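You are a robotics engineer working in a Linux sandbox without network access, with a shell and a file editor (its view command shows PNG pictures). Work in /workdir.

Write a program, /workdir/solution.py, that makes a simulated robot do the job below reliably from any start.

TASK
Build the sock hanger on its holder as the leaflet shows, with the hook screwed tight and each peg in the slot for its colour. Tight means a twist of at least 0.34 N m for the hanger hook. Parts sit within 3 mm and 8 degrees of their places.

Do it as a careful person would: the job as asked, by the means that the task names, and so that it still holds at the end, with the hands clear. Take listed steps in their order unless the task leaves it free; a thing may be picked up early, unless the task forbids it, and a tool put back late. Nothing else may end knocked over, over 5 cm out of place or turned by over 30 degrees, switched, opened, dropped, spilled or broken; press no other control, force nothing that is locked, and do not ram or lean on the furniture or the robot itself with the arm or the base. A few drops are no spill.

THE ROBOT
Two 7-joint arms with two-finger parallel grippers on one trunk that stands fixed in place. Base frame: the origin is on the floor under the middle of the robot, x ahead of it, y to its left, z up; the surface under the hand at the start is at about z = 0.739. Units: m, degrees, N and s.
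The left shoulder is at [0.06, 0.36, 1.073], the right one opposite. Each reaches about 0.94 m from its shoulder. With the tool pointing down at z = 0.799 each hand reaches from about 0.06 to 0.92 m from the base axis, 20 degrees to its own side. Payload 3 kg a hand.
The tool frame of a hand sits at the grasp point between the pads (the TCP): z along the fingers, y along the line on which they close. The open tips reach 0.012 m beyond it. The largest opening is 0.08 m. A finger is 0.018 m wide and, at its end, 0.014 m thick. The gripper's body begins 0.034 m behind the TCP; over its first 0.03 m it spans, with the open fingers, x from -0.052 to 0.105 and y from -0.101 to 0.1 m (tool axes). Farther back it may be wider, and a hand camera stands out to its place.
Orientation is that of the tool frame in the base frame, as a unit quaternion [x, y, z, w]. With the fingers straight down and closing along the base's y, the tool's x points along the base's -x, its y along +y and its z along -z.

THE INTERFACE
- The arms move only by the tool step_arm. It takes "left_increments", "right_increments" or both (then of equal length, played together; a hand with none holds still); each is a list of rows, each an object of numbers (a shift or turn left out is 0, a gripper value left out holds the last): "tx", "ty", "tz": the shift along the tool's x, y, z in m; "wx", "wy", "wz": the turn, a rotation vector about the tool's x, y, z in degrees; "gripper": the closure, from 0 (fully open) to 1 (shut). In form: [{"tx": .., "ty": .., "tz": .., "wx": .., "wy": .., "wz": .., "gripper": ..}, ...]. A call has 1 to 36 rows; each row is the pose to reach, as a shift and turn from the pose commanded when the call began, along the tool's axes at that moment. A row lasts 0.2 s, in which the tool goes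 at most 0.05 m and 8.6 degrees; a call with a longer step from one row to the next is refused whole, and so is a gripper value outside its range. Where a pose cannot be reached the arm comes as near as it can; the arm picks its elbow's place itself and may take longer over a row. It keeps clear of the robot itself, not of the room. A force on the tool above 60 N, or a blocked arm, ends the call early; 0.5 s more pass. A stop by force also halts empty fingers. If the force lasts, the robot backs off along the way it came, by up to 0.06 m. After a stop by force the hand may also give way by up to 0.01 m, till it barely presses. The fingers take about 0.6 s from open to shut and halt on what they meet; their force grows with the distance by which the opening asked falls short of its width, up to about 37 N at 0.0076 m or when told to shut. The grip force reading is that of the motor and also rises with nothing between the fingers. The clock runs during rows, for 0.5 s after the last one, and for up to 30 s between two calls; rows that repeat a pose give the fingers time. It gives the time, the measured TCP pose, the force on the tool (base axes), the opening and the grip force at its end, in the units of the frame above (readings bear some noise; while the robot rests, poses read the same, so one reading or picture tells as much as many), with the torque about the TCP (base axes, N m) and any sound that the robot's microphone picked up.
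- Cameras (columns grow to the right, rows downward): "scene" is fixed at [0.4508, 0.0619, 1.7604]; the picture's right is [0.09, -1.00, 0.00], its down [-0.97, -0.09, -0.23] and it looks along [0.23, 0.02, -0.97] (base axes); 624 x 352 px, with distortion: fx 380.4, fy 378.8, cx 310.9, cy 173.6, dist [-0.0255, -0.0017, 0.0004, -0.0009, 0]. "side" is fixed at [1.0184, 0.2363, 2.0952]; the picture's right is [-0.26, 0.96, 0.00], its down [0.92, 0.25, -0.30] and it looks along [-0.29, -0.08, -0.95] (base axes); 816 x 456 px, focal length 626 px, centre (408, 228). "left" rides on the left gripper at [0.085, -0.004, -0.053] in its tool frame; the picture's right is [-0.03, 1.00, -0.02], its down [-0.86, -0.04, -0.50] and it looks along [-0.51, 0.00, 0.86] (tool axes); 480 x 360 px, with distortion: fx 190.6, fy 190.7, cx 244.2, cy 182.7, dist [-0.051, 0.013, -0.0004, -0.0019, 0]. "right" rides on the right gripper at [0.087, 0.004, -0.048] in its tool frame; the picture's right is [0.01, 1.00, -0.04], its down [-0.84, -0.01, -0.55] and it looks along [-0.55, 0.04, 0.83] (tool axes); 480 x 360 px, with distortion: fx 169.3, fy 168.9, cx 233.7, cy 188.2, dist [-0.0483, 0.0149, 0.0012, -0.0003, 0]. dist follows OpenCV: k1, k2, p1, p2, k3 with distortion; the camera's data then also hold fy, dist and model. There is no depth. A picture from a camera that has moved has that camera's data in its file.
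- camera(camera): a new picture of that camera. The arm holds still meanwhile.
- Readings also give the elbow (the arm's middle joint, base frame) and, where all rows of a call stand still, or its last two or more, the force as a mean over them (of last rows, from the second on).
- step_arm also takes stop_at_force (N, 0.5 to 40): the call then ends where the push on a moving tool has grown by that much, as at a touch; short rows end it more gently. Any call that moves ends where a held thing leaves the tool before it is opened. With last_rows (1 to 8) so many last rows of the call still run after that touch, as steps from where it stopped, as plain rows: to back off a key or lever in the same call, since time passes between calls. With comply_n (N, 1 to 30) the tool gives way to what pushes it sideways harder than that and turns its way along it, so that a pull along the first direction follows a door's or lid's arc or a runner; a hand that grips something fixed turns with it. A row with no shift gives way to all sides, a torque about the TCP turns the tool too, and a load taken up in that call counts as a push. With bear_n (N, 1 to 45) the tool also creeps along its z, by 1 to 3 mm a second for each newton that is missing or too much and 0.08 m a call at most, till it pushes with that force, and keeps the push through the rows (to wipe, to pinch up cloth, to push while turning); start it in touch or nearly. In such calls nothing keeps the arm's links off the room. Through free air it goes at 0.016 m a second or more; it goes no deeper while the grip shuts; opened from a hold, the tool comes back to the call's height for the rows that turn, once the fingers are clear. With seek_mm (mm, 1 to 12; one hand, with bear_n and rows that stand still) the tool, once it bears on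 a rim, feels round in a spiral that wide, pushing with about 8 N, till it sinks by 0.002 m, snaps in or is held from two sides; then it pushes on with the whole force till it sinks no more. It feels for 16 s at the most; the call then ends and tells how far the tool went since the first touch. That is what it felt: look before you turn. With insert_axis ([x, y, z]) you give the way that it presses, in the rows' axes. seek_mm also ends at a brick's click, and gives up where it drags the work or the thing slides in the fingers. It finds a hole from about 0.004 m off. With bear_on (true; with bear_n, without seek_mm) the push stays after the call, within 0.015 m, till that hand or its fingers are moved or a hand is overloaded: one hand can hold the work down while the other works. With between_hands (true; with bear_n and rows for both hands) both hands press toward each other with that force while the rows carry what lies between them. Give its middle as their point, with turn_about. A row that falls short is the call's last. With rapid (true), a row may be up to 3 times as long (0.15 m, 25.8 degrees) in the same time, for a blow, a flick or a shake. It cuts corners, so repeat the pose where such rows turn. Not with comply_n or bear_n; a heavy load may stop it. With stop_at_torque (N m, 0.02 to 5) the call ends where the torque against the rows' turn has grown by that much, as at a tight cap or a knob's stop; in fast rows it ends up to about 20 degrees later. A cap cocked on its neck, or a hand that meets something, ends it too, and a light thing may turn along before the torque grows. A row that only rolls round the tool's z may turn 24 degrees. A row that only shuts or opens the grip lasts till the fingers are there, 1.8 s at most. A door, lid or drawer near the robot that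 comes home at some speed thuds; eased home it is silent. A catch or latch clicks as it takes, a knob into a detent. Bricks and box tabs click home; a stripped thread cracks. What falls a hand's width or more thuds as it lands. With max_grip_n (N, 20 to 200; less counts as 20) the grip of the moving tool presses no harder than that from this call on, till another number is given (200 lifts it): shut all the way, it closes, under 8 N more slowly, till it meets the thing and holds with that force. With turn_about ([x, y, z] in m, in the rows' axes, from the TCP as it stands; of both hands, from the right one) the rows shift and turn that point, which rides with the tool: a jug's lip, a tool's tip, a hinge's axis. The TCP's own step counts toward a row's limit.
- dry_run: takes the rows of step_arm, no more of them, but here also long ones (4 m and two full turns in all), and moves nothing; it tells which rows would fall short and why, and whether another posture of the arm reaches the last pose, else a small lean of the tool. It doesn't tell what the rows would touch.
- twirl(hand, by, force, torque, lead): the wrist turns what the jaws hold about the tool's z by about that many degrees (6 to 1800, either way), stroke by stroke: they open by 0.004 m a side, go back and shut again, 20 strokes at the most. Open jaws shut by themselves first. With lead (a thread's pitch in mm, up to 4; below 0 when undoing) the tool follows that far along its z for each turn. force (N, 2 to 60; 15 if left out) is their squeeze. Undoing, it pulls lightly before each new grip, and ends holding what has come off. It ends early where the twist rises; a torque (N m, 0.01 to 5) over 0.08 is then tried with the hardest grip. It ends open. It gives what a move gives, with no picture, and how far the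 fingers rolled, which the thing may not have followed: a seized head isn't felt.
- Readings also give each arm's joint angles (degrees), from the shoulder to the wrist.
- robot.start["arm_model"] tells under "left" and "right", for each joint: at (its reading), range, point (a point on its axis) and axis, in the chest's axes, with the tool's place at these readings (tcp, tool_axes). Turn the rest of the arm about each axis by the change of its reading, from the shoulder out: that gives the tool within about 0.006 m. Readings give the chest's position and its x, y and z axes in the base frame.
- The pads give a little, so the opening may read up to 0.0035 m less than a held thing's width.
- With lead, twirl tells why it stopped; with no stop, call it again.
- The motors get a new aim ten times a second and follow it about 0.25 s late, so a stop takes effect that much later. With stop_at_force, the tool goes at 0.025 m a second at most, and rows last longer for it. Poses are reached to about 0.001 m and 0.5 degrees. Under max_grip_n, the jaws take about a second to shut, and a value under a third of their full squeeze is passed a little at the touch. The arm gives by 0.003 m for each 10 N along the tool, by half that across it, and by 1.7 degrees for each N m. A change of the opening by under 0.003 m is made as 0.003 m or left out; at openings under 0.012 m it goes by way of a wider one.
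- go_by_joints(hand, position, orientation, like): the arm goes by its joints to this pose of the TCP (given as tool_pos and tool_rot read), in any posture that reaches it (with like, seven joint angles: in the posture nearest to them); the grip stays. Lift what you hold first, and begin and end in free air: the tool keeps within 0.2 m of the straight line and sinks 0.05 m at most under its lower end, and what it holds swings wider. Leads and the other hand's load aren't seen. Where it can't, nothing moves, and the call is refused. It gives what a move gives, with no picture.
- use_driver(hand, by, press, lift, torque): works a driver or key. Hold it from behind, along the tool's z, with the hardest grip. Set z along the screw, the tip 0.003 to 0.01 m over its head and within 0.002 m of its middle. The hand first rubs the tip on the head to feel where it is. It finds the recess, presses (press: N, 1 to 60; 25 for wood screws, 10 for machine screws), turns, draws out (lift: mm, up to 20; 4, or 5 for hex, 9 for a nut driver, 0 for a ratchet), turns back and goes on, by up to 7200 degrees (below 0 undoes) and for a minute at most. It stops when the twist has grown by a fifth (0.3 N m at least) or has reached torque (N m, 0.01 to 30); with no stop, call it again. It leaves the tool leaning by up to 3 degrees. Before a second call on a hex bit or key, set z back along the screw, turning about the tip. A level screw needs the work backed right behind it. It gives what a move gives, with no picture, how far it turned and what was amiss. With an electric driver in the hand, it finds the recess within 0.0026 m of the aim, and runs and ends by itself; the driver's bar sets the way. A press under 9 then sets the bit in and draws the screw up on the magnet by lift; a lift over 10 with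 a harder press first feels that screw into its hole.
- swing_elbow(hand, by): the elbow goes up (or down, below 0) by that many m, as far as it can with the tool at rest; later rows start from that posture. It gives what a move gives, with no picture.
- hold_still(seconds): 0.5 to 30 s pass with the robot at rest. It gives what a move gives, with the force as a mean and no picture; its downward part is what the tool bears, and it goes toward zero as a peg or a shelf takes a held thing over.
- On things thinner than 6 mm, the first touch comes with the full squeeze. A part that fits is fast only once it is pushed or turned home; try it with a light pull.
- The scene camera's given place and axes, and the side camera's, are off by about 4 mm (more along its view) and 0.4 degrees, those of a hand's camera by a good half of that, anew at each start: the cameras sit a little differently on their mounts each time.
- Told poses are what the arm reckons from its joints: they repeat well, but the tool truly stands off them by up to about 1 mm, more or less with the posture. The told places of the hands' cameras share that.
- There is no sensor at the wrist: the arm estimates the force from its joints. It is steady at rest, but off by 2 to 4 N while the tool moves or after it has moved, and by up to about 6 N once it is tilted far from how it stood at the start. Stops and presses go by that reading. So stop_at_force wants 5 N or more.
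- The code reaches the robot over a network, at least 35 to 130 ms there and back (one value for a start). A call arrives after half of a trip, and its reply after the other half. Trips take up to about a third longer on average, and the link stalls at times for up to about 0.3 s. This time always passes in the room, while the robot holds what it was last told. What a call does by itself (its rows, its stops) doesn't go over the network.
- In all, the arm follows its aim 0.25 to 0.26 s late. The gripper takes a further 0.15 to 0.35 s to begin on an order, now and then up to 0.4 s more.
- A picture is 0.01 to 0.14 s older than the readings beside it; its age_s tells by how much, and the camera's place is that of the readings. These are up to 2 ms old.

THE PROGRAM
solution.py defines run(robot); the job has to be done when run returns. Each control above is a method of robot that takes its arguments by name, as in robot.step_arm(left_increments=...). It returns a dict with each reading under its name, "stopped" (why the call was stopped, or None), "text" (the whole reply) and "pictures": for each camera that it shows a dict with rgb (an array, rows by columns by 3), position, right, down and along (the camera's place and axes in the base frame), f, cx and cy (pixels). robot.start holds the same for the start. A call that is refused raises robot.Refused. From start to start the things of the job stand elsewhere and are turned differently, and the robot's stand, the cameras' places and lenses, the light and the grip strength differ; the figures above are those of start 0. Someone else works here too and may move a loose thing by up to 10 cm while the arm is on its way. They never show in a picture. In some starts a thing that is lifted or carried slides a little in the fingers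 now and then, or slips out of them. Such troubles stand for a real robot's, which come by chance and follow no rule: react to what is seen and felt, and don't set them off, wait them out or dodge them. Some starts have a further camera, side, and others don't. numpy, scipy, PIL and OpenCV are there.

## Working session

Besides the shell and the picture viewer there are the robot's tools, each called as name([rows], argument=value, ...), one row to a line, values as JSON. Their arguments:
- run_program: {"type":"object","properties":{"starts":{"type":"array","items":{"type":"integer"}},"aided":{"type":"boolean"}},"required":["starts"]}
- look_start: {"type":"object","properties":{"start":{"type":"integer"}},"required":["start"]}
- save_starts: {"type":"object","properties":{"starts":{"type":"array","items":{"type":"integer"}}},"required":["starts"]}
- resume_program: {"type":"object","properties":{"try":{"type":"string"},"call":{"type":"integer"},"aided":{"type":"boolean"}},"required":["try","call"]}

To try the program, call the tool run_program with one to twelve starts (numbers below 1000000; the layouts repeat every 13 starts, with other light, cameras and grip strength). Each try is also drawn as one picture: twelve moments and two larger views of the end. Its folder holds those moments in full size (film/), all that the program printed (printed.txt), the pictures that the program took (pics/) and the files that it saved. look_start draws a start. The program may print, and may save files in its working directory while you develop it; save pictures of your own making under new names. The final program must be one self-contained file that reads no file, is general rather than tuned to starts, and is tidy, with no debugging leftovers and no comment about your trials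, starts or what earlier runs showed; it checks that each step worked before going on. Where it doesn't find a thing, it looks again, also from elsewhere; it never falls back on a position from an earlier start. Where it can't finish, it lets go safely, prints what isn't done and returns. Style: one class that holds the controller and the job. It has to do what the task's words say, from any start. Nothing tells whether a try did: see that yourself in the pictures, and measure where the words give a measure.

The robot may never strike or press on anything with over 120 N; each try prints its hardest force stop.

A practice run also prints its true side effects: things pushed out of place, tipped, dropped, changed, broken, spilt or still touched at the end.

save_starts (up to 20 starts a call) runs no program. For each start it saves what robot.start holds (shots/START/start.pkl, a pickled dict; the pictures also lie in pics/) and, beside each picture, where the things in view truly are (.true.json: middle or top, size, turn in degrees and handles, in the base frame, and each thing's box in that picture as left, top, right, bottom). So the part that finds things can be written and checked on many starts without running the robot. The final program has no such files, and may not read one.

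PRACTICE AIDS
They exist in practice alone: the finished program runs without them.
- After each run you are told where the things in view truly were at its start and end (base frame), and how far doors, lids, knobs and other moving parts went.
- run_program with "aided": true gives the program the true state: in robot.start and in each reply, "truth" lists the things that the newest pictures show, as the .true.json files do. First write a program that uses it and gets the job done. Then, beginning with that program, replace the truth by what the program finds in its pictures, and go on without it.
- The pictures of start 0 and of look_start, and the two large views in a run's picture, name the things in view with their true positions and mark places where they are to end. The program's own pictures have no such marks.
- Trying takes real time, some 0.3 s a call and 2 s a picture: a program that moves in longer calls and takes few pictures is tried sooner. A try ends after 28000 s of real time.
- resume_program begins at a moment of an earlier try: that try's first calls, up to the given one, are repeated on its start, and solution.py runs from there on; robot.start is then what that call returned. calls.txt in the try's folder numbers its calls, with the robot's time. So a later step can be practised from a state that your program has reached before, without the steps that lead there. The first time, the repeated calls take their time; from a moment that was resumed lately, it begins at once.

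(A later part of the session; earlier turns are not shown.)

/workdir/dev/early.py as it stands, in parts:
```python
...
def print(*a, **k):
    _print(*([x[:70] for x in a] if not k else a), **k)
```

View /workdir/tmp/a.png

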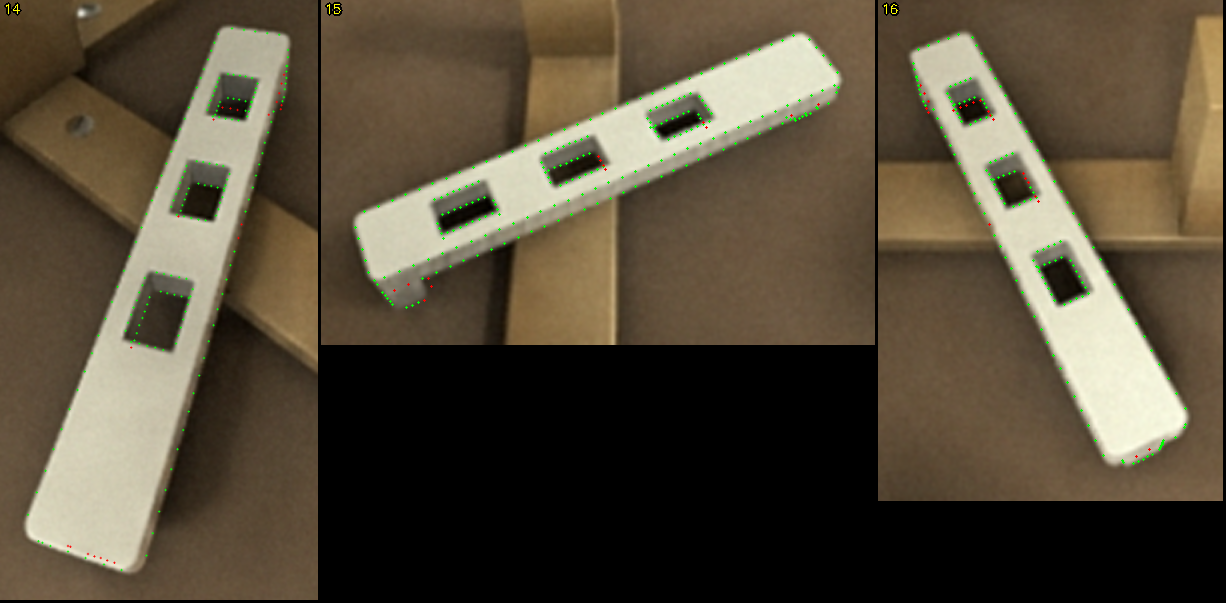

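```bash
cd /workdir && cp -r src src_v045 && cat src/p*.py > tmp/final.py && python - <<'E'
import ast,re,collections
s=open('/workdir/tmp/final.py').read()
t=ast.parse(s)
words=collections.Counter(re.findall(r'[A-Za-z_]\w*',s))
names=set()
for n in ast.walk(t):
    if isinstance(n,(ast.FunctionDef,ast.ClassDef)): names.add(n.name)
    if isinstance(n,ast.alias): names.add(n.asname or n.name)
    if isinstance(n,ast.Name) and isinstance(n.ctx,ast.Store): names.add(n.id)
    if isinstance(n,ast.keyword) and n.arg: names.add(n.arg)
print([n for n in names if words[n]<2])
for f in ast.walk(t):
    if isinstance(f,ast.FunctionDef):
        loads={n.id for n in ast.walk(f) if isinstance(n,ast.Name) and isinstance(n.ctx,ast.Load)}
        stores={n.id for n in ast.walk(f) if isinstance(n,ast.Name) and isinstance(n.ctx,ast.Store)}|{a.arg for a in f.args.args}
        u=stores-loads-{'_','self'}
        if u: print(f.name,u)
E
cat src/p2_shapes.py src/p4_find.py
```

```text
['mode', '__init__', 'flags', 'seek_mm', 'borderType', 'like', 'default', 'borderMode', 'indexing', 'endpoint', 'insert_axis', 'orientation']
# ------------------------------------------------------------------------- part models
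# An edge sample is a row of: point, tangent, the normals of its two faces, the radius
# it is rounded with, and the widths of its two faces. Outlines of round bodies have no
# normals, and their radius is signed for the side.

def straight_edge(start, end, normals, widths, radius=0.0, trim=2.0, spacing=3.0):
    start, end = np.array(start, float), np.array(end, float)
    length = np.linalg.norm(end - start)
    along = (end - start) / length
    trim = min(trim, 0.35 * length)
    steps = np.linspace(trim, length - trim, max(2, int(round(length) / spacing)))
    inset = radius * (normals[0] + normals[1])
    return [np.r_[start + s * along - inset, along, normals[0], normals[1], radius, widths]
            for s in steps]


def box_edges(low, high, bevel=0.0, corner=0.0, spacing=3.0):
    bounds, axes, rows = np.array([low, high], float), np.eye(3), []
    extent = bounds[1] - bounds[0]
    for k, side_a, side_b in product(range(3), (0, 1), (0, 1)):
        a, b = (k + 1) % 3, (k + 2) % 3
        start = bounds[0, k] * axes[k] + bounds[side_a, a] * axes[a] + bounds[side_b, b] * axes[b]
        normals = (2 * side_a - 1) * axes[a], (2 * side_b - 1) * axes[b]
        rows += straight_edge(start, start + extent[k] * axes[k], normals, extent[[b, a]],
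                              corner if k == 2 else bevel, 2.0 + round(corner) / 2, spacing)
    return rows


def hole_edges(centre, length, width, depth, facing=1):
    rows = []
    for (across, along, a, b), side in product(((X, Y, length, width), (Y, X, width, length)), (-1, 1)):
        middle = np.array(centre, float) + side * across * a / 2
        rows += straight_edge(middle - along * b / 2, middle + along * b / 2,
                              (facing * Z, -side * across), (20, depth), spacing=2.0)
    return rows


def round_outline(start, end, radius, trim=1.5):
    return [row for side in (-1, 1)
            for row in straight_edge(start, end, (0 * Z, 0 * Z), (0, 0), side * radius, trim, 2.0)]


def cylinder_edges(diameter, bottom, top, bevel=0.8):
    rows = round_outline(bottom * Z, top * Z, diameter / 2)
    for angle in np.linspace(0, 2 * np.pi, 48 if diameter > 25 else 24, endpoint=False):
        out = np.array([np.cos(angle), np.sin(angle), 0])
        for height, face in ((bottom, -Z), (top, Z)):
            point = out * diameter / 2 + height * Z - bevel * (out + face)
            rows.append(np.r_[point, np.cross(Z, out), face, out, bevel, diameter, top - bottom])
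    return rows


def block(length, width, bottom, top, x=0.0, y=0.0):
    return (x - length / 2, y - width / 2, bottom), (x + length / 2, y + width / 2, top)


def holder_model(s):
    post_at, post = (s.post_in + s.post_out) / 2, s.post_out - s.post_in
    boxes = [block(s.socket, s.socket, s.strip_top, s.socket_top),
             block(2 * s.post_out, s.strip_width, 0, s.strip_top),
             block(s.strip_width, 2 * s.post_out, 0, s.strip_top)]
    for side in (-1, 1):
        boxes += [block(post, s.post_width, 0, s.post_top, x=side * post_at),
                  block(s.post_width, post, 0, s.post_top, y=side * post_at)]
    edges = hole_edges(s.socket_top * Z, s.socket_hole, s.socket_hole, s.socket_depth)
    for number, box in enumerate(boxes):
        edges += [row for row in box_edges(*box, 0.5, 0.5, 8.0 if number in (1, 2) else 4.0)
                  if row[2] > box[0][2] + 1]
    return edges, boxes, [], []


def hub_model(s):
    boxes = [block(s.hub, s.hub, s.hub_bottom, s.hub_top), block(s.spigot, s.spigot, 0, s.hub_bottom)]
    edges = box_edges(*boxes[0], 0.5, s.hub_corner) + box_edges(*boxes[1], 0.5, 1.0)
    for out in (X, Y, -X, -Y):
        edges += hole_edges(out * s.hub_hole_at + s.hub_top * Z, s.hub_hole, s.hub_hole, 13)
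    edges += round_outline(s.hub_top * Z, s.stud_top * Z, s.stud / 2)
    return edges, boxes, [(s.stud / 2, s.hub_top, s.stud_top)], []


def arm_model(s):
    half, thickness = s.arm_length / 2, s.arm_top - s.arm_bottom
    foot = block(s.foot, s.arm_width, 0, s.arm_bottom + 2, x=half - s.foot / 2)
    tenon = block(s.tenon, s.tenon, 0, s.arm_bottom + 2, x=s.tenon_at)
    edges = box_edges(*block(s.arm_length, s.arm_width, s.arm_bottom, s.arm_top), 0.5, 3.0, 4.0)
    edges += [row for row in box_edges(*foot, 0.5, 2.0) + box_edges(*tenon, 0.3, 0.3, 2.0)
              if row[2] < s.arm_bottom]
    rail = (s.arm_width - s.slot_width) / 2
    boxes = [foot, tenon] + [block(s.arm_length, rail, s.arm_bottom, s.arm_top,
                                   y=side * (s.arm_width - rail) / 2) for side in (-1, 1)]
    ends = [-half]
    for x in s.slot_first + s.slot_pitch * np.arange(3):
        ends += [x - s.slot_length / 2, x + s.slot_length / 2]
        edges += hole_edges((x, 0, s.arm_top), s.slot_length, s.slot_width, thickness)
        edges += hole_edges((x, 0, s.arm_bottom), s.slot_length, s.slot_width, thickness, -1)
    for a, b in np.reshape(ends + [half], (-1, 2)):
        boxes.append(block(b - a, s.arm_width, s.arm_bottom, s.arm_top, x=(a + b) / 2))
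    return edges, boxes, [], []


def rack_model(s):
    board = block(s.rack_length, s.rack_width, s.rack_top - s.rack_board, s.rack_top)
    edges = [row for row in box_edges(*board, 0.5, 3.0, 4.0) if row[2] > s.rack_top - 1]
    base = block(s.rack_length + 8, s.rack_width + 8, 0, 5)
    return edges, [base, block(s.rack_length, s.rack_width, 0, s.rack_top)], [], []


def peg_model(s):
    """The origin is under the head; the flat body hangs below, wide along x."""
    edges = cylinder_edges(s.head, 0, s.head_height)
    profile = np.array([(s.neck_width, s.neck_thickness, 0), (s.neck_width, s.neck_thickness, s.neck),
                        (s.legs_width, s.legs_thickness, s.legs), (s.jaws_width, s.legs_thickness, s.jaws),
                        (s.peg_tip, s.legs_thickness, s.peg_length)])
    for a, b in product((-1, 1), repeat=2):
        corners = profile * (a / 2, b / 2, -1)
        for start, end in zip(corners, corners[1:]):
            edges += straight_edge(start, end, (a * X, b * Y), (0, 0), trim=1.0)
    boxes = [block(width, thickness, -depth, 0) for width, thickness, depth in profile[1:]]
    edges += [row for row in box_edges(*boxes[-1], spacing=2.0) if row[2] < 1 - s.peg_length]
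    return edges, boxes, [(s.head / 2, 0, s.head_height)], []


def hook_model(s):
    """The origin is under the flange; the ring lies in the x-z plane and is closed at +x."""
    angles = np.radians(np.linspace(s.ring_from, 204, 11))
    wire = [s.boss_top * Z, s.stem_top * Z]
    wire += [s.ring_at * Z + s.ring * (np.cos(a) * X + np.sin(a) * Z) for a in angles]
    edges = cylinder_edges(s.flange, 0, s.flange_top, 1.2) + cylinder_edges(s.boss, 1, s.boss_top, 1.2)
    for start, end in zip(wire, wire[1:]):
        edges += round_outline(start, end, s.wire / 2, trim=1.0)
    cylinders = [(s.flange / 2, 0, s.flange_top), (s.boss / 2, 0, s.boss_top)]
    beads = [np.r_[start + t * (end - start), s.wire / 2]
             for start, end in zip(wire, wire[1:]) for t in (0.0, 0.5)] + [np.r_[wire[-1], s.wire / 2]]
    return edges, [], cylinders, beads


def leaflet_model(s):
    """The origin is the middle of the sheet's lower edge; z runs up the sheet and x goes into it."""
    corner = Y * s.sheet_width / 2
    edges = straight_edge(-corner, corner, (-X, -Z), (0, 0), spacing=8.0)
    for side in (-1, 1):
        edges += straight_edge(side * corner, side * corner + 100 * Z, (-X, side * Y), (0, 0), spacing=5.0)
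    return edges, [block(2, s.sheet_width + 24, z, z + 10, x=1) for z in np.arange(0, s.sheet_height, 10)], [], []


@lru_cache(maxsize=None)
def model(kind):
    """Edge samples and solids (boxes, cylinders round z, beads) of a kind of part, unscaled."""
    edges, boxes, cylinders, beads = {
        "holder": holder_model, "hub": hub_model, "arm": arm_model, "rack": rack_model,
        "peg": peg_model, "hook": hook_model, "leaflet": leaflet_model}[kind](SIZE)
    edges, boxes = np.reshape(edges, (-1, 15)), MM * np.reshape(boxes, (-1, 2, 3))
    cylinders, beads = MM * np.reshape(cylinders, (-1, 3)), MM * np.reshape(beads, (-1, 4))
    circle = np.array([turn(Z, angle)[:3, 0] for angle in range(0, 360, 20)])
    ball = unit([p for p in product((-1, 0, 1), repeat=3) if any(p)])
    pieces = [np.array(list(product(*box.T))) for box in boxes]
    pieces += [np.vstack([radius * circle + z * Z for z in ends]) for radius, *ends in cylinders]
    pieces += [np.vstack([bead[:3] + bead[3] * ball for bead in beads[i:i + 3]])
               for i in range(0, len(beads) - 1, 2)]
    corners = np.vstack(pieces)
    return Record(points=MM * edges[:, :3], tangents=edges[:, 3:6], normals_a=edges[:, 6:9],
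                  normals_b=edges[:, 9:12], radii=MM * edges[:, 12], widths=MM * edges[:, 13:],
                  boxes=boxes, cylinders=cylinders, beads=beads, corners=corners,
                  piece_ends=np.cumsum([len(piece) for piece in pieces])[:-1],
                  middle=MM * np.array(MIDDLE.get(kind, (0, 0, 60))),
                  reach=np.linalg.norm(corners, axis=1).max())


@lru_cache(maxsize=None)
def rests(kind):
    """The poses, unscaled, in which a part can lie on the plane z = 0 with its middle over the origin."""
    shape, poses = model(kind), []
    for azimuth in {"hub": (0,), "arm": (90, 270, 0, 180), "hook": range(0, 360, 30), "peg": (0, 90)}[kind]:
        plane = np.array([turn(Z, azimuth)[:3, 0], Z])
        profile = (shape.corners - shape.middle) @ plane.T
        hull = cv2.convexHull(np.float32(profile / MM).round(2))[:, 0] * MM
        for a, b in zip(hull, np.roll(hull, -1, 0)):
            along = unit(b - a)
            foot = a - (a @ along) * along
            up = -unit(foot) @ plane
            stable = a @ along < -2 * MM and b @ along > 2 * MM and foot[0] > -0.1 * MM
            if stable and all(angle_between(up, pose[2, :3]) > 5 for pose in poses):
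                axis = unit(np.cross(up, Z)) if abs(up[2]) < 0.9999 else X
                poses.append(shift(np.linalg.norm(foot) * Z) @ turn(axis, angle_between(up, Z))
                             @ shift(-shape.middle))
    return poses


@lru_cache(maxsize=None)
def inner_points(kind):
    """Points that fill a part evenly, unscaled and from its middle."""
    shape = model(kind)
    points = np.random.default_rng(0).uniform(shape.corners.min(0), shape.corners.max(0), (3000, 1, 3))
    radius, bottom, top = shape.cylinders.T
    inside = ((points > shape.boxes[:, 0]) & (points < shape.boxes[:, 1])).all(-1).any(1)
    inside |= ((np.linalg.norm(points[..., :2], axis=-1) < radius) & (points[..., 2] > bottom) & (points[..., 2] < top)).any(1)
    return np.vstack([points[inside, 0][:80], shape.beads[:, :3], shape.beads[:, :3]]) - shape.middle


def new_part(kind, pose, colour=None, carrier=None):
    return Record(kind=kind, pose=pose, colour=colour, carrier=carrier)


def is_upright(part):
    return angle_between(part.pose[:3, 2], Z) < 2.5


def scaled(pose, scale):
    return shift(pose[:3, 3] * (scale - 1)) @ pose


def middle_of(part, scale):
    return apply(part.pose, scale * model(part.kind).middle)


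def hidden_by(boxes, cylinders, eye, points):
    """Which of the sight lines from the eye to the points run through one of the solids."""
    rays = points - eye
    rays = np.where(np.abs(rays) < 1e-9, 1e-9, rays)
    cuts = (boxes[None] - eye) / rays[:, None, None]
    enter, leave = cuts.min(2).max(-1), cuts.max(2).min(-1)
    hidden = ((enter < leave) & (enter < 1) & (leave > 0)).any(1)
    for radius, bottom, top in cylinders:
        cuts = np.sort((np.array([bottom, top]) - eye[2]) / rays[:, 2:], 1).clip(0, 1)
        nearest = (-rays[:, :2] @ eye[:2] / (rays[:, :2] ** 2).sum(1)).clip(cuts[:, 0], cuts[:, 1])
        inside = np.linalg.norm(eye[:2] + nearest[:, None] * rays[:, :2], axis=1) < radius
        hidden |= inside & (cuts[:, 0] < cuts[:, 1])
    return hidden


def finger_boxes(opening):
    """The two fingers in the tool frame."""
    boxes = []
    for side in (-1, 1):
        for half, inner, outer, back, front in ((9, 0, 14, -8, 11), (9.5, 3, 19, -20, -8), (11, 4, 26, -36, -20)):
            ys = sorted((side * (opening / MM / 2 + inner), side * (opening / MM / 2 + outer)))
            boxes.append([(-half, ys[0], back), (half, ys[1], front)])
    return MM * np.array(boxes)


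def grown(boxes, margin):
    return boxes + margin * np.array([[-1], [1]])


# ---------------------------------------------------------------------- finding things

def white_balance(pictures):
    pixels = np.vstack([rgb[::2, ::2].reshape(-1, 3) for rgb in pictures]).astype(np.float32)
    pixels = pixels[pixels.max(1) < 250]
    white = np.median(pixels[pixels.min(1) >= np.percentile(pixels.min(1), 96)], axis=0)
    return white.mean() / white


def ramp(values, zero, one):
    return np.clip((values - zero) / (one - zero), 0, 1)


def colour_match(rgb, colour, strength):
    """How well white-balanced pixels match a colour of the kit, from 0 to 1, in a camera that shows it with that strength."""
    red, green, blue = np.moveaxis(np.log(rgb + 4) / strength, -1, 0)
    if colour == "teal":
        return ramp(green - red, 0.1, 0.35) * ramp(blue - green, 0.22, 0.12) * ramp(blue - green, -0.5, -0.3)
    if colour == "blue":
        return ramp(blue - red, 0.12, 0.42) * ramp(blue - green, 0.1, 0.24)
    if colour == "red":
        return ramp(red - green, 0.5, 0.75)
    if colour == "yellow":
        return ramp(green - blue, 0.47, 0.67) * ramp(red - green, 0.35, 0.23)
    return ramp(rgb.min(-1) / (rgb.max(-1) + 1), 0.62, 0.8)


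def colour_map(view, colour, table):
    rgb, strength = cv2.GaussianBlur(np.float32(view.rgb * view.balance), (0, 0), 0.6), view.strengths.get(colour, 1.0)
    match = colour_match(rgb, colour, strength)
    pixels, shown = project(view, level_grid(table, 0.02)[8:-10])
    if shown.any():
        ground = np.median(sample(rgb, pixels)[shown], axis=0)
        if colour == "white":
            match *= ramp(rgb.min(-1) / ground.min(), 1.15, 1.6)
        elif colour_match(ground, colour, 0.75 * strength if colour == "yellow" else strength) > 0.1:
            match *= ramp(rgb.max(-1) / ground.max(), 1.15, 1.5)
    return match.astype(np.float32)


def level_grid(height, cell):
    x, y = np.meshgrid(*(np.arange(low, high, cell) for low, high in AREA.T), indexing="ij")
    return np.stack([x, y, np.full_like(x, height)], -1)


def edge_field(views, height, cell):
    """Edge directions on a level plane, as doubled-angle vectors averaged over the views."""
    grid = level_grid(height, cell)
    total, count = np.zeros(grid.shape[:2] + (2,), np.float32), np.full(grid.shape[:2], 0.05, np.float32)
    for view in views:
        pixels, shown = project(view, grid)
< truncated lines 298-446 >
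...le, known)
    best = best_match([new_part(best.kind, pose) for pose in look_alikes(best)], views, matches, table, scale, known)
    if best.share < 0.55 or best.cover < 0.3:
        return None
    if is_upright(best):
        best.pose = levelled(shift((table - best.pose[2, 3]) * Z) @ best.pose)
    return best


def find_loose(kinds, colour, views, table, scale, known):
    """Looks for loose parts of one colour, at most one for each entry of kinds."""
    kinds, found, tried = list(kinds), [], []
    while kinds:
        matches = {id(view): evidence(view, colour, table, scale, known + found) for view in views}
        seeds = [seed for view in views
                 for seed in patches(view, matches[id(view)], table, 450, 14000)]
        part = None
        for _, place in sorted(seeds, key=lambda seed: -seed[0]):
            if sum(np.linalg.norm(place - other) < 0.03 for other in tried) > 1 or len(tried) > 20:
                continue
            chosen = best_views(views, place, known, scale)
            shown = [matches[id(view)] for view in chosen]
            there = [crop(match, project(view, place)[0] - 12, (25, 25)).max() > 0.5 for view, match in zip(chosen, shown)]
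            if np.mean(there) > 0.6:
                part = identify(sorted(set(kinds)), chosen, shown, place, table, scale, known + found)
                if part is not None:
                    break
                tried.append(place)
        if part is None:
            break
        part.colour = colour
        found.append(part)
        kinds.remove(part.kind)
    return found


def votes_for(points, views, matches):
    """How many pictures show the colour at each point; one that shows another colour counts twice against it."""
    votes = 0
    for view, match in zip(views, matches):
        pixels, shown = project(view, points)
        votes += shown * sample(np.minimum(match, 2 * match), pixels)
    return votes


def slender(votes, cell):
    """Votes on a grid, less those for a volume far thicker than an arm, which a pale floor gives."""
    return votes - 2 * ndimage.gaussian_filter(votes.clip(-2, 3), 0.024 / cell).clip(0)


def colour_spots(colour, views, near, ground, scale, known):
    """Places on or over the ground where several pictures show a colour that known things don't explain."""
    matches = [evidence(view, colour, near[2], scale, known) for view in views]
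    for view, match in zip(views, matches):
        if colour == "white" and match.max() > 0:
            match[match > 0] *= depth_in(ground, on_level(view, np.argwhere(match > 0)[:, ::-1], near[2]) * (1, 1, 0))
    grid = np.array([level_grid(near[2] + z * MM, 6 * MM) for z in range(6, 125, 7)])
    votes = votes_for(grid, views, matches)
    votes = slender(votes, 6 * MM) if colour == "white" else votes
    mass = ndimage.gaussian_filter((votes - 1).clip(0, 2), 2)
    promises, places = mass * (mass > 0.005) / (0.15 + np.linalg.norm(grid - near, axis=-1)), []
    while promises.any() and len(places) < 12:
        places.append(grid[np.unravel_index(promises.argmax(), promises.shape)])
        promises[np.linalg.norm((grid - places[-1]) * (1, 1, 0.5), axis=-1) < 0.07] = 0
    return places


def tumbled_guesses(kind, views, matches, place, table, scale):
    """Poses of any tilt near a place in which a part keeps within the colour in all pictures, by random climbs."""
    cell, random = 3 * MM, np.random.default_rng(len(views))
    corner = np.r_[place[:2] - 50 * cell, table - 2 * cell]
    grid = corner + cell * np.moveaxis(np.indices((101, 101, 64)), 0, -1)
    votes = votes_for(grid, views, matches)
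    votes = slender(votes, cell) if kind == "arm" else votes
    votes = ndimage.gaussian_filter(np.where(grid[..., 2] < table, -2, votes.clip(-2)), 0.7)
    points = scale * inner_points(kind)

    def scores_of(turns, middles):
        cells = np.int32((points @ turns.transpose(0, 2, 1) + middles[:, None] - corner) / cell + 0.5)
        return votes[tuple(cells.clip(0, np.array(votes.shape) - 1).T)].mean(0)

    chances = np.exp(2 * votes - (np.linalg.norm(grid - place, axis=-1) / 0.05) ** 2).ravel()
    middles = random.choice(grid.reshape(-1, 3), 3000, p=chances / chances.sum())
    turns = Rotation.from_quat(random.normal(size=(3000, 4))).as_matrix()
    scores = scores_of(turns, middles)
    for size in np.geomspace(1, 0.1, 70):
        new_turns = Rotation.from_rotvec(random.normal(0, 0.4 * size, middles.shape)).as_matrix() @ turns
        new_middles = middles + random.normal(0, 0.008 * size, middles.shape)
        new_scores = scores_of(new_turns, new_middles)
        better = new_scores > scores
        turns[better], middles[better], scores[better] = new_turns[better], new_middles[better], new_scores[better]
        best = np.argsort(-scores)[:int(0.97 * len(scores))]
        turns, middles, scores = turns[best], middles[best], scores[best]
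    poses = [shift(middle) @ turn(rotation_of(axes)) @ shift(-scale * model(kind).middle) for axes, middle in zip(turns, middles)]
    return unlike_poses(kind, poses, 20, 30)


def find_tumbled(part, views, place, table, scale, known):
    """The pose of a part that lies near a place in whatever way and on whatever thing, or None."""
    def best_of(poses):
        return best_match([new_part(part.kind, pose) for pose in poses], views, matches, table, scale, known, tumbled=True)

    matches = [evidence(view, part.colour, table, scale, known) for view in views]
    middle = scale * MM * np.mean(SPINE[part.kind], axis=0)
    axis, yaws = (X, (0, 180)) if part.kind == "arm" else (Z, (0,))
    resting = [pose for view, match in zip(views, matches) for pose in guesses(part.kind, view, match, place, table, scale, 3)]
    resting += [pose for rack in known if (rack.kind, part.kind) == ("rack", "peg")
                for pose in rack_places(rack.pose, scale) if np.linalg.norm(pose[:3, 3] - place) < 0.05]
    best = best_of(resting + tumbled_guesses(part.kind, views, matches, place, table, scale))
    for step in (30, 90):
        best = best_of(best.pose @ shift(middle) @ turn(axis, roll) @ turn(Z, yaw) @ shift(-middle)
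                       for roll, yaw in product(range(0, 360, step), yaws))
        best = best_of(look_alikes(best))
    if best.share < 0.6 or best.cover < 0.35:
        return None
    return levelled(best.pose) if is_upright(best) else best.pose


def holder_guesses(views):
    starts = [start for lift in (-0.008, 0, 0.008) for start in search_upright(
        [new_part("holder", np.eye(4))], views, TABLE_HEIGHT + lift, 1.0, 2)]
    return [pose for _, pose in sorted(starts, key=lambda start: -start[0])[:3]]


def fit_holder(poses, views):
    """The holder fitted from the best of some guessed poses, with the kit's scale and the cameras' mounts."""
    results = []
    for pose in poses:
        holder = new_part("holder", pose)
        mounts = {hand: np.eye(4) for hand in HANDS}
        copies = [Record(**{**vars(view), "mount": mounts[view.hand]}) for view in views]
        result = fit([holder], copies, 1.0, (10, 10, 10, 0, 0, 5), (7, 6, 5, 4, 3, 3, 2, 2, 2), calibrate=True)
        results.append(Record(holder=holder, mounts=mounts, **vars(result)))
    return max(results, key=lambda result: result.share)


def rack_places(rack_pose, scale):
    return [rack_pose @ shift(scale * MM * np.array([i * SIZE.rack_pitch, j * SIZE.rack_row, SIZE.rack_top]))
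            for i, j in product((-1, 0, 1), (-0.5, 0.5))]


def find_racks(views, table, scale):
    """Up to two racks, each followed by its six pegs."""
    def loaded(pose):
        rack = new_part("rack", pose)
        return [rack] + [new_part("peg", place, carrier=rack) for place in rack_places(pose, scale)]

    matches = []
    for _, pose in search_upright(loaded(np.eye(4)), views, table, scale, 5):
        chosen = best_views(views, apply(pose, 0.06 * Z), [], scale)
        for trial in (loaded(pose @ shift(n * scale * MM * SIZE.rack_pitch * X)) for n in (-1, 0, 1)):
            matches.append((fit(trial, chosen, scale, (5, 5, 0, 0, 0, 4), (6, 4, 3, 2, 2)).share, trial[0].pose))
    poses = [pose for share, pose in sorted(matches, key=lambda match: -match[0]) if share > 0.55]
    poses = poses[:1] + [pose for pose in poses if gap(pose, poses[0])[0] > 0.095][:1]
    return [part for pose in poses for part in loaded(pose)]


def rack_guesses(body, views, table, scale, others):
    """The likeliest poses for a rack, with the pegs that it holds, that has been pushed and turned a little."""
    last = body[0].pose
    found = search_upright([new_part(part.kind, inverse(last) @ part.pose) for part in body], views, table, scale, 5)
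    poses = [min(twins("rack", pose), key=lambda twin: gap(twin, last)[1]) @ shift(n * scale * MM * SIZE.rack_pitch * X)
             for _, pose in found for n in (-1, 0, 1)]
    return [pose for pose in poses if all(gap(pose, other.pose)[0] > 0.07 for other in others if other.kind == "rack")]


def measure_held(part, view, scale, others):
    """The pose in the tool of a part between the fingers; it may have slid or turned on the pads."""
    best = 0.45, part.pose
    for x, z, pitch in sorted(product((0, -6, 6), (0, -4, 5, 10), (0, -10, 10, -20, 20)), key=np.linalg.norm):
        trial = new_part(part.kind, view.tool @ shift(MM * (x * X + z * Z)) @ turn(Y, pitch) @ inverse(view.tool) @ part.pose)
        result = fit([trial], [view], scale, (1.5, 0.5, 1.5, 0.05, 3, 0.1), (6, 4, 3, 2, 2), others, view.tool)
        if result.share > best[0] + 0.05:
            best = result.share, trial.pose
        if best[0] > 0.7:
            break
    return inverse(view.tool) @ best[1]


def best_sheet(poses, views, matches, scale):
    """The pose of the leaflet in which it is most plainly white inside its outline and not outside: (score, pose)."""
    half = SIZE.sheet_width / 2
    across = np.linspace(12 - half, half - 12, 9)
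    sides = list(product((-1, 1), (4, 8, 12)))
    inside = [(0, y, 10) for y in across] + [(0, side * (half - off), 7 * off) for side, off in sides]
    outside = [(0, y, -12) for y in across] + [(0, side * (half + off), 4 * off) for side, off in sides]
    points = placed(np.array(poses), scale * MM * np.array(inside + outside))
    total, count = 0, 0.5
    for view, match in zip(views, matches):
        pixels, shown = project(view, points)
        total, count = total + shown * sample(match, pixels), count + shown
    scores = (total / count) @ np.repeat((1, -1), len(inside)) / (2 * len(inside))
    return scores.max(), poses[scores.argmax()]


def find_leaflet(views, table, scale, known):
    """The leaflet, found as a white sheet that stands on the table, or None. Its pose also holds its size."""
    lean = turn(Y, SIZE.sheet_lean)
    matches = [evidence(view, "white", table, scale, known) for view in views]
    _, pose = best_sheet([shift((x, y, table)) @ turned for turned in [turn(Z, yaw) @ lean for yaw in range(-18, 19, 3)]
                          for x in np.arange(0.76, 1.14, 0.01) for y in np.arange(-0.4, 0.5, 0.015)], views, matches, 1.0)
    changes = product((0, -5, 5), range(-60, 61, 4), (0, -1.5, 1.5, -3, 3), np.arange(0.86, 1.28, 0.015))
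    score, pose = best_sheet([levelled(pose) @ shift(MM * (x * X + y * Y)) @ turn(Z, yaw) @ lean @ np.diag([size] * 3 + [1])
                              for x, y, yaw, size in changes], views, matches, scale)
    leaflet = new_part("leaflet", pose)
    fit([leaflet], views, scale, (20, 3, 0, 0, 0, 4), (6, 5, 4, 3, 2), known, levelled(pose))
    return leaflet if score > 0.3 else None


def table_top(parts, centre, scale):
    """A map of where the table surely is: between the things that stand on it, and to the sides of its centre."""
    points = [apply(part.pose, scale * model(part.kind).points) for part in parts] + [centre + TABLE_SIDES]
    ground = np.zeros(np.int32(cells_of(AREA[1])), np.uint8)
    return cv2.fillConvexPoly(ground, cv2.convexHull(np.int32(cells_of(np.vstack(points))[:, ::-1])), 1)


def head_colour(peg, views):
    """The white-balanced colour of a peg's head, or None; of the views that show it, those with the least glare count."""
    patch = apply(peg.pose, MM * (SIZE.head_height * Z + 2 * np.array([X, Y, -X, -Y, 0 * X])))
    samples = [np.median(sample(view.rgb, project(view, patch)[0]), axis=0) * view.balance
               for view in views if in_sight(view, patch, [], 1.0).all()]
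    samples.sort(key=lambda rgb: np.ptp(tint_of(rgb)))
    return np.median(samples[len(samples) // 2:], axis=0) if samples else None


def tint_of(rgb):
    logs = np.log(np.asarray(rgb) + 4.0)
    return logs - logs.mean(-1, keepdims=True)


def nearest_colour(rgb):
    """The peg colour that a sample shows, or None if it is too pale."""
    strength, name = max((tint_of(rgb) @ unit(tint), name) for name, tint in PEG_TINTS.items())
    return name if strength > 0.15 else None


def share_out_colours(samples):
    """Names the colours of samples that hold equally many of each peg colour."""
    tints = tint_of(samples)
    names = list(PEG_TINTS) * (len(samples) // len(PEG_TINTS))
    wanted = np.array([PEG_TINTS[name] for name in names])
    costs = np.linalg.norm((tints - tints.mean(0))[:, None] - (wanted - wanted.mean(0)), axis=-1) ** 2
    return [names[n] for n in linear_sum_assignment(costs)[1]]


def colour_strengths(views, pegs):
    """How strongly a camera's views show each peg colour; 1 is usual."""
    shown = [(peg.colour, rgb) for peg in pegs if (rgb := head_colour(peg, views)) is not None]
    return {name: np.median([tint_of(rgb) @ tint / np.dot(tint, tint) for colour, rgb in shown if colour == name] or 1)
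            for name, tint in PEG_TINTS.items()}


def read_plan(view, leaflet):
    """The pegs' colours from the hub outward in the leaflet's view from above, or None."""
    sideways, upward = np.meshgrid(np.arange(-110, 111), np.arange(-55, 76))
    sheet = PLAN_VIEW + MM * np.stack([0 * upward, sideways, upward], -1)
    flat = np.float32(sample(view.rgb, project(view, apply(leaflet.pose, sheet))[0]))
    tints = tint_of(flat) - np.median(tint_of(flat[:, 70:150]), axis=(0, 1))
    teal = cv2.GaussianBlur(tints[..., 1] - tints[..., 0], (0, 0), 6) * (np.abs(sideways) < 45) * (np.abs(upward) < 20)
    hub = np.array(np.unravel_index(teal.argmax(), teal.shape)[::-1])
    diagonals = unit(list(product((-1, 1), repeat=2)))
    radii = (SIZE.hub_hole_at - SIZE.tenon_at + SIZE.slot_first + SIZE.slot_pitch * np.arange(3))[:, None, None]
    tints, readings = cv2.GaussianBlur(np.float32(tints), (0, 0), 1.5), []
    for size, order in product(np.arange(0.34, 0.45, 0.005), permutations(PEG_TINTS)):
        dots = sample(tints, hub + size * radii * diagonals).mean(1)
        wanted = np.array([PEG_TINTS[name] for name in order])
        readings.append((np.sum(dots * unit(wanted - wanted.mean(0))), order))
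    score, order = max(readings)
    return order if teal.max() > 0.2 and score > 0.2 else None
```

```bash
cd /workdir && cat src/p*.py > solution.py && cp solution.py final_047.py && OMP_NUM_THREADS=1 python -c "import solution" && grep -n "open(\|pickle\|DEV\|truth" solution.py; wc solution.py
```

```text
  2346  15529 124551 solution.py
```

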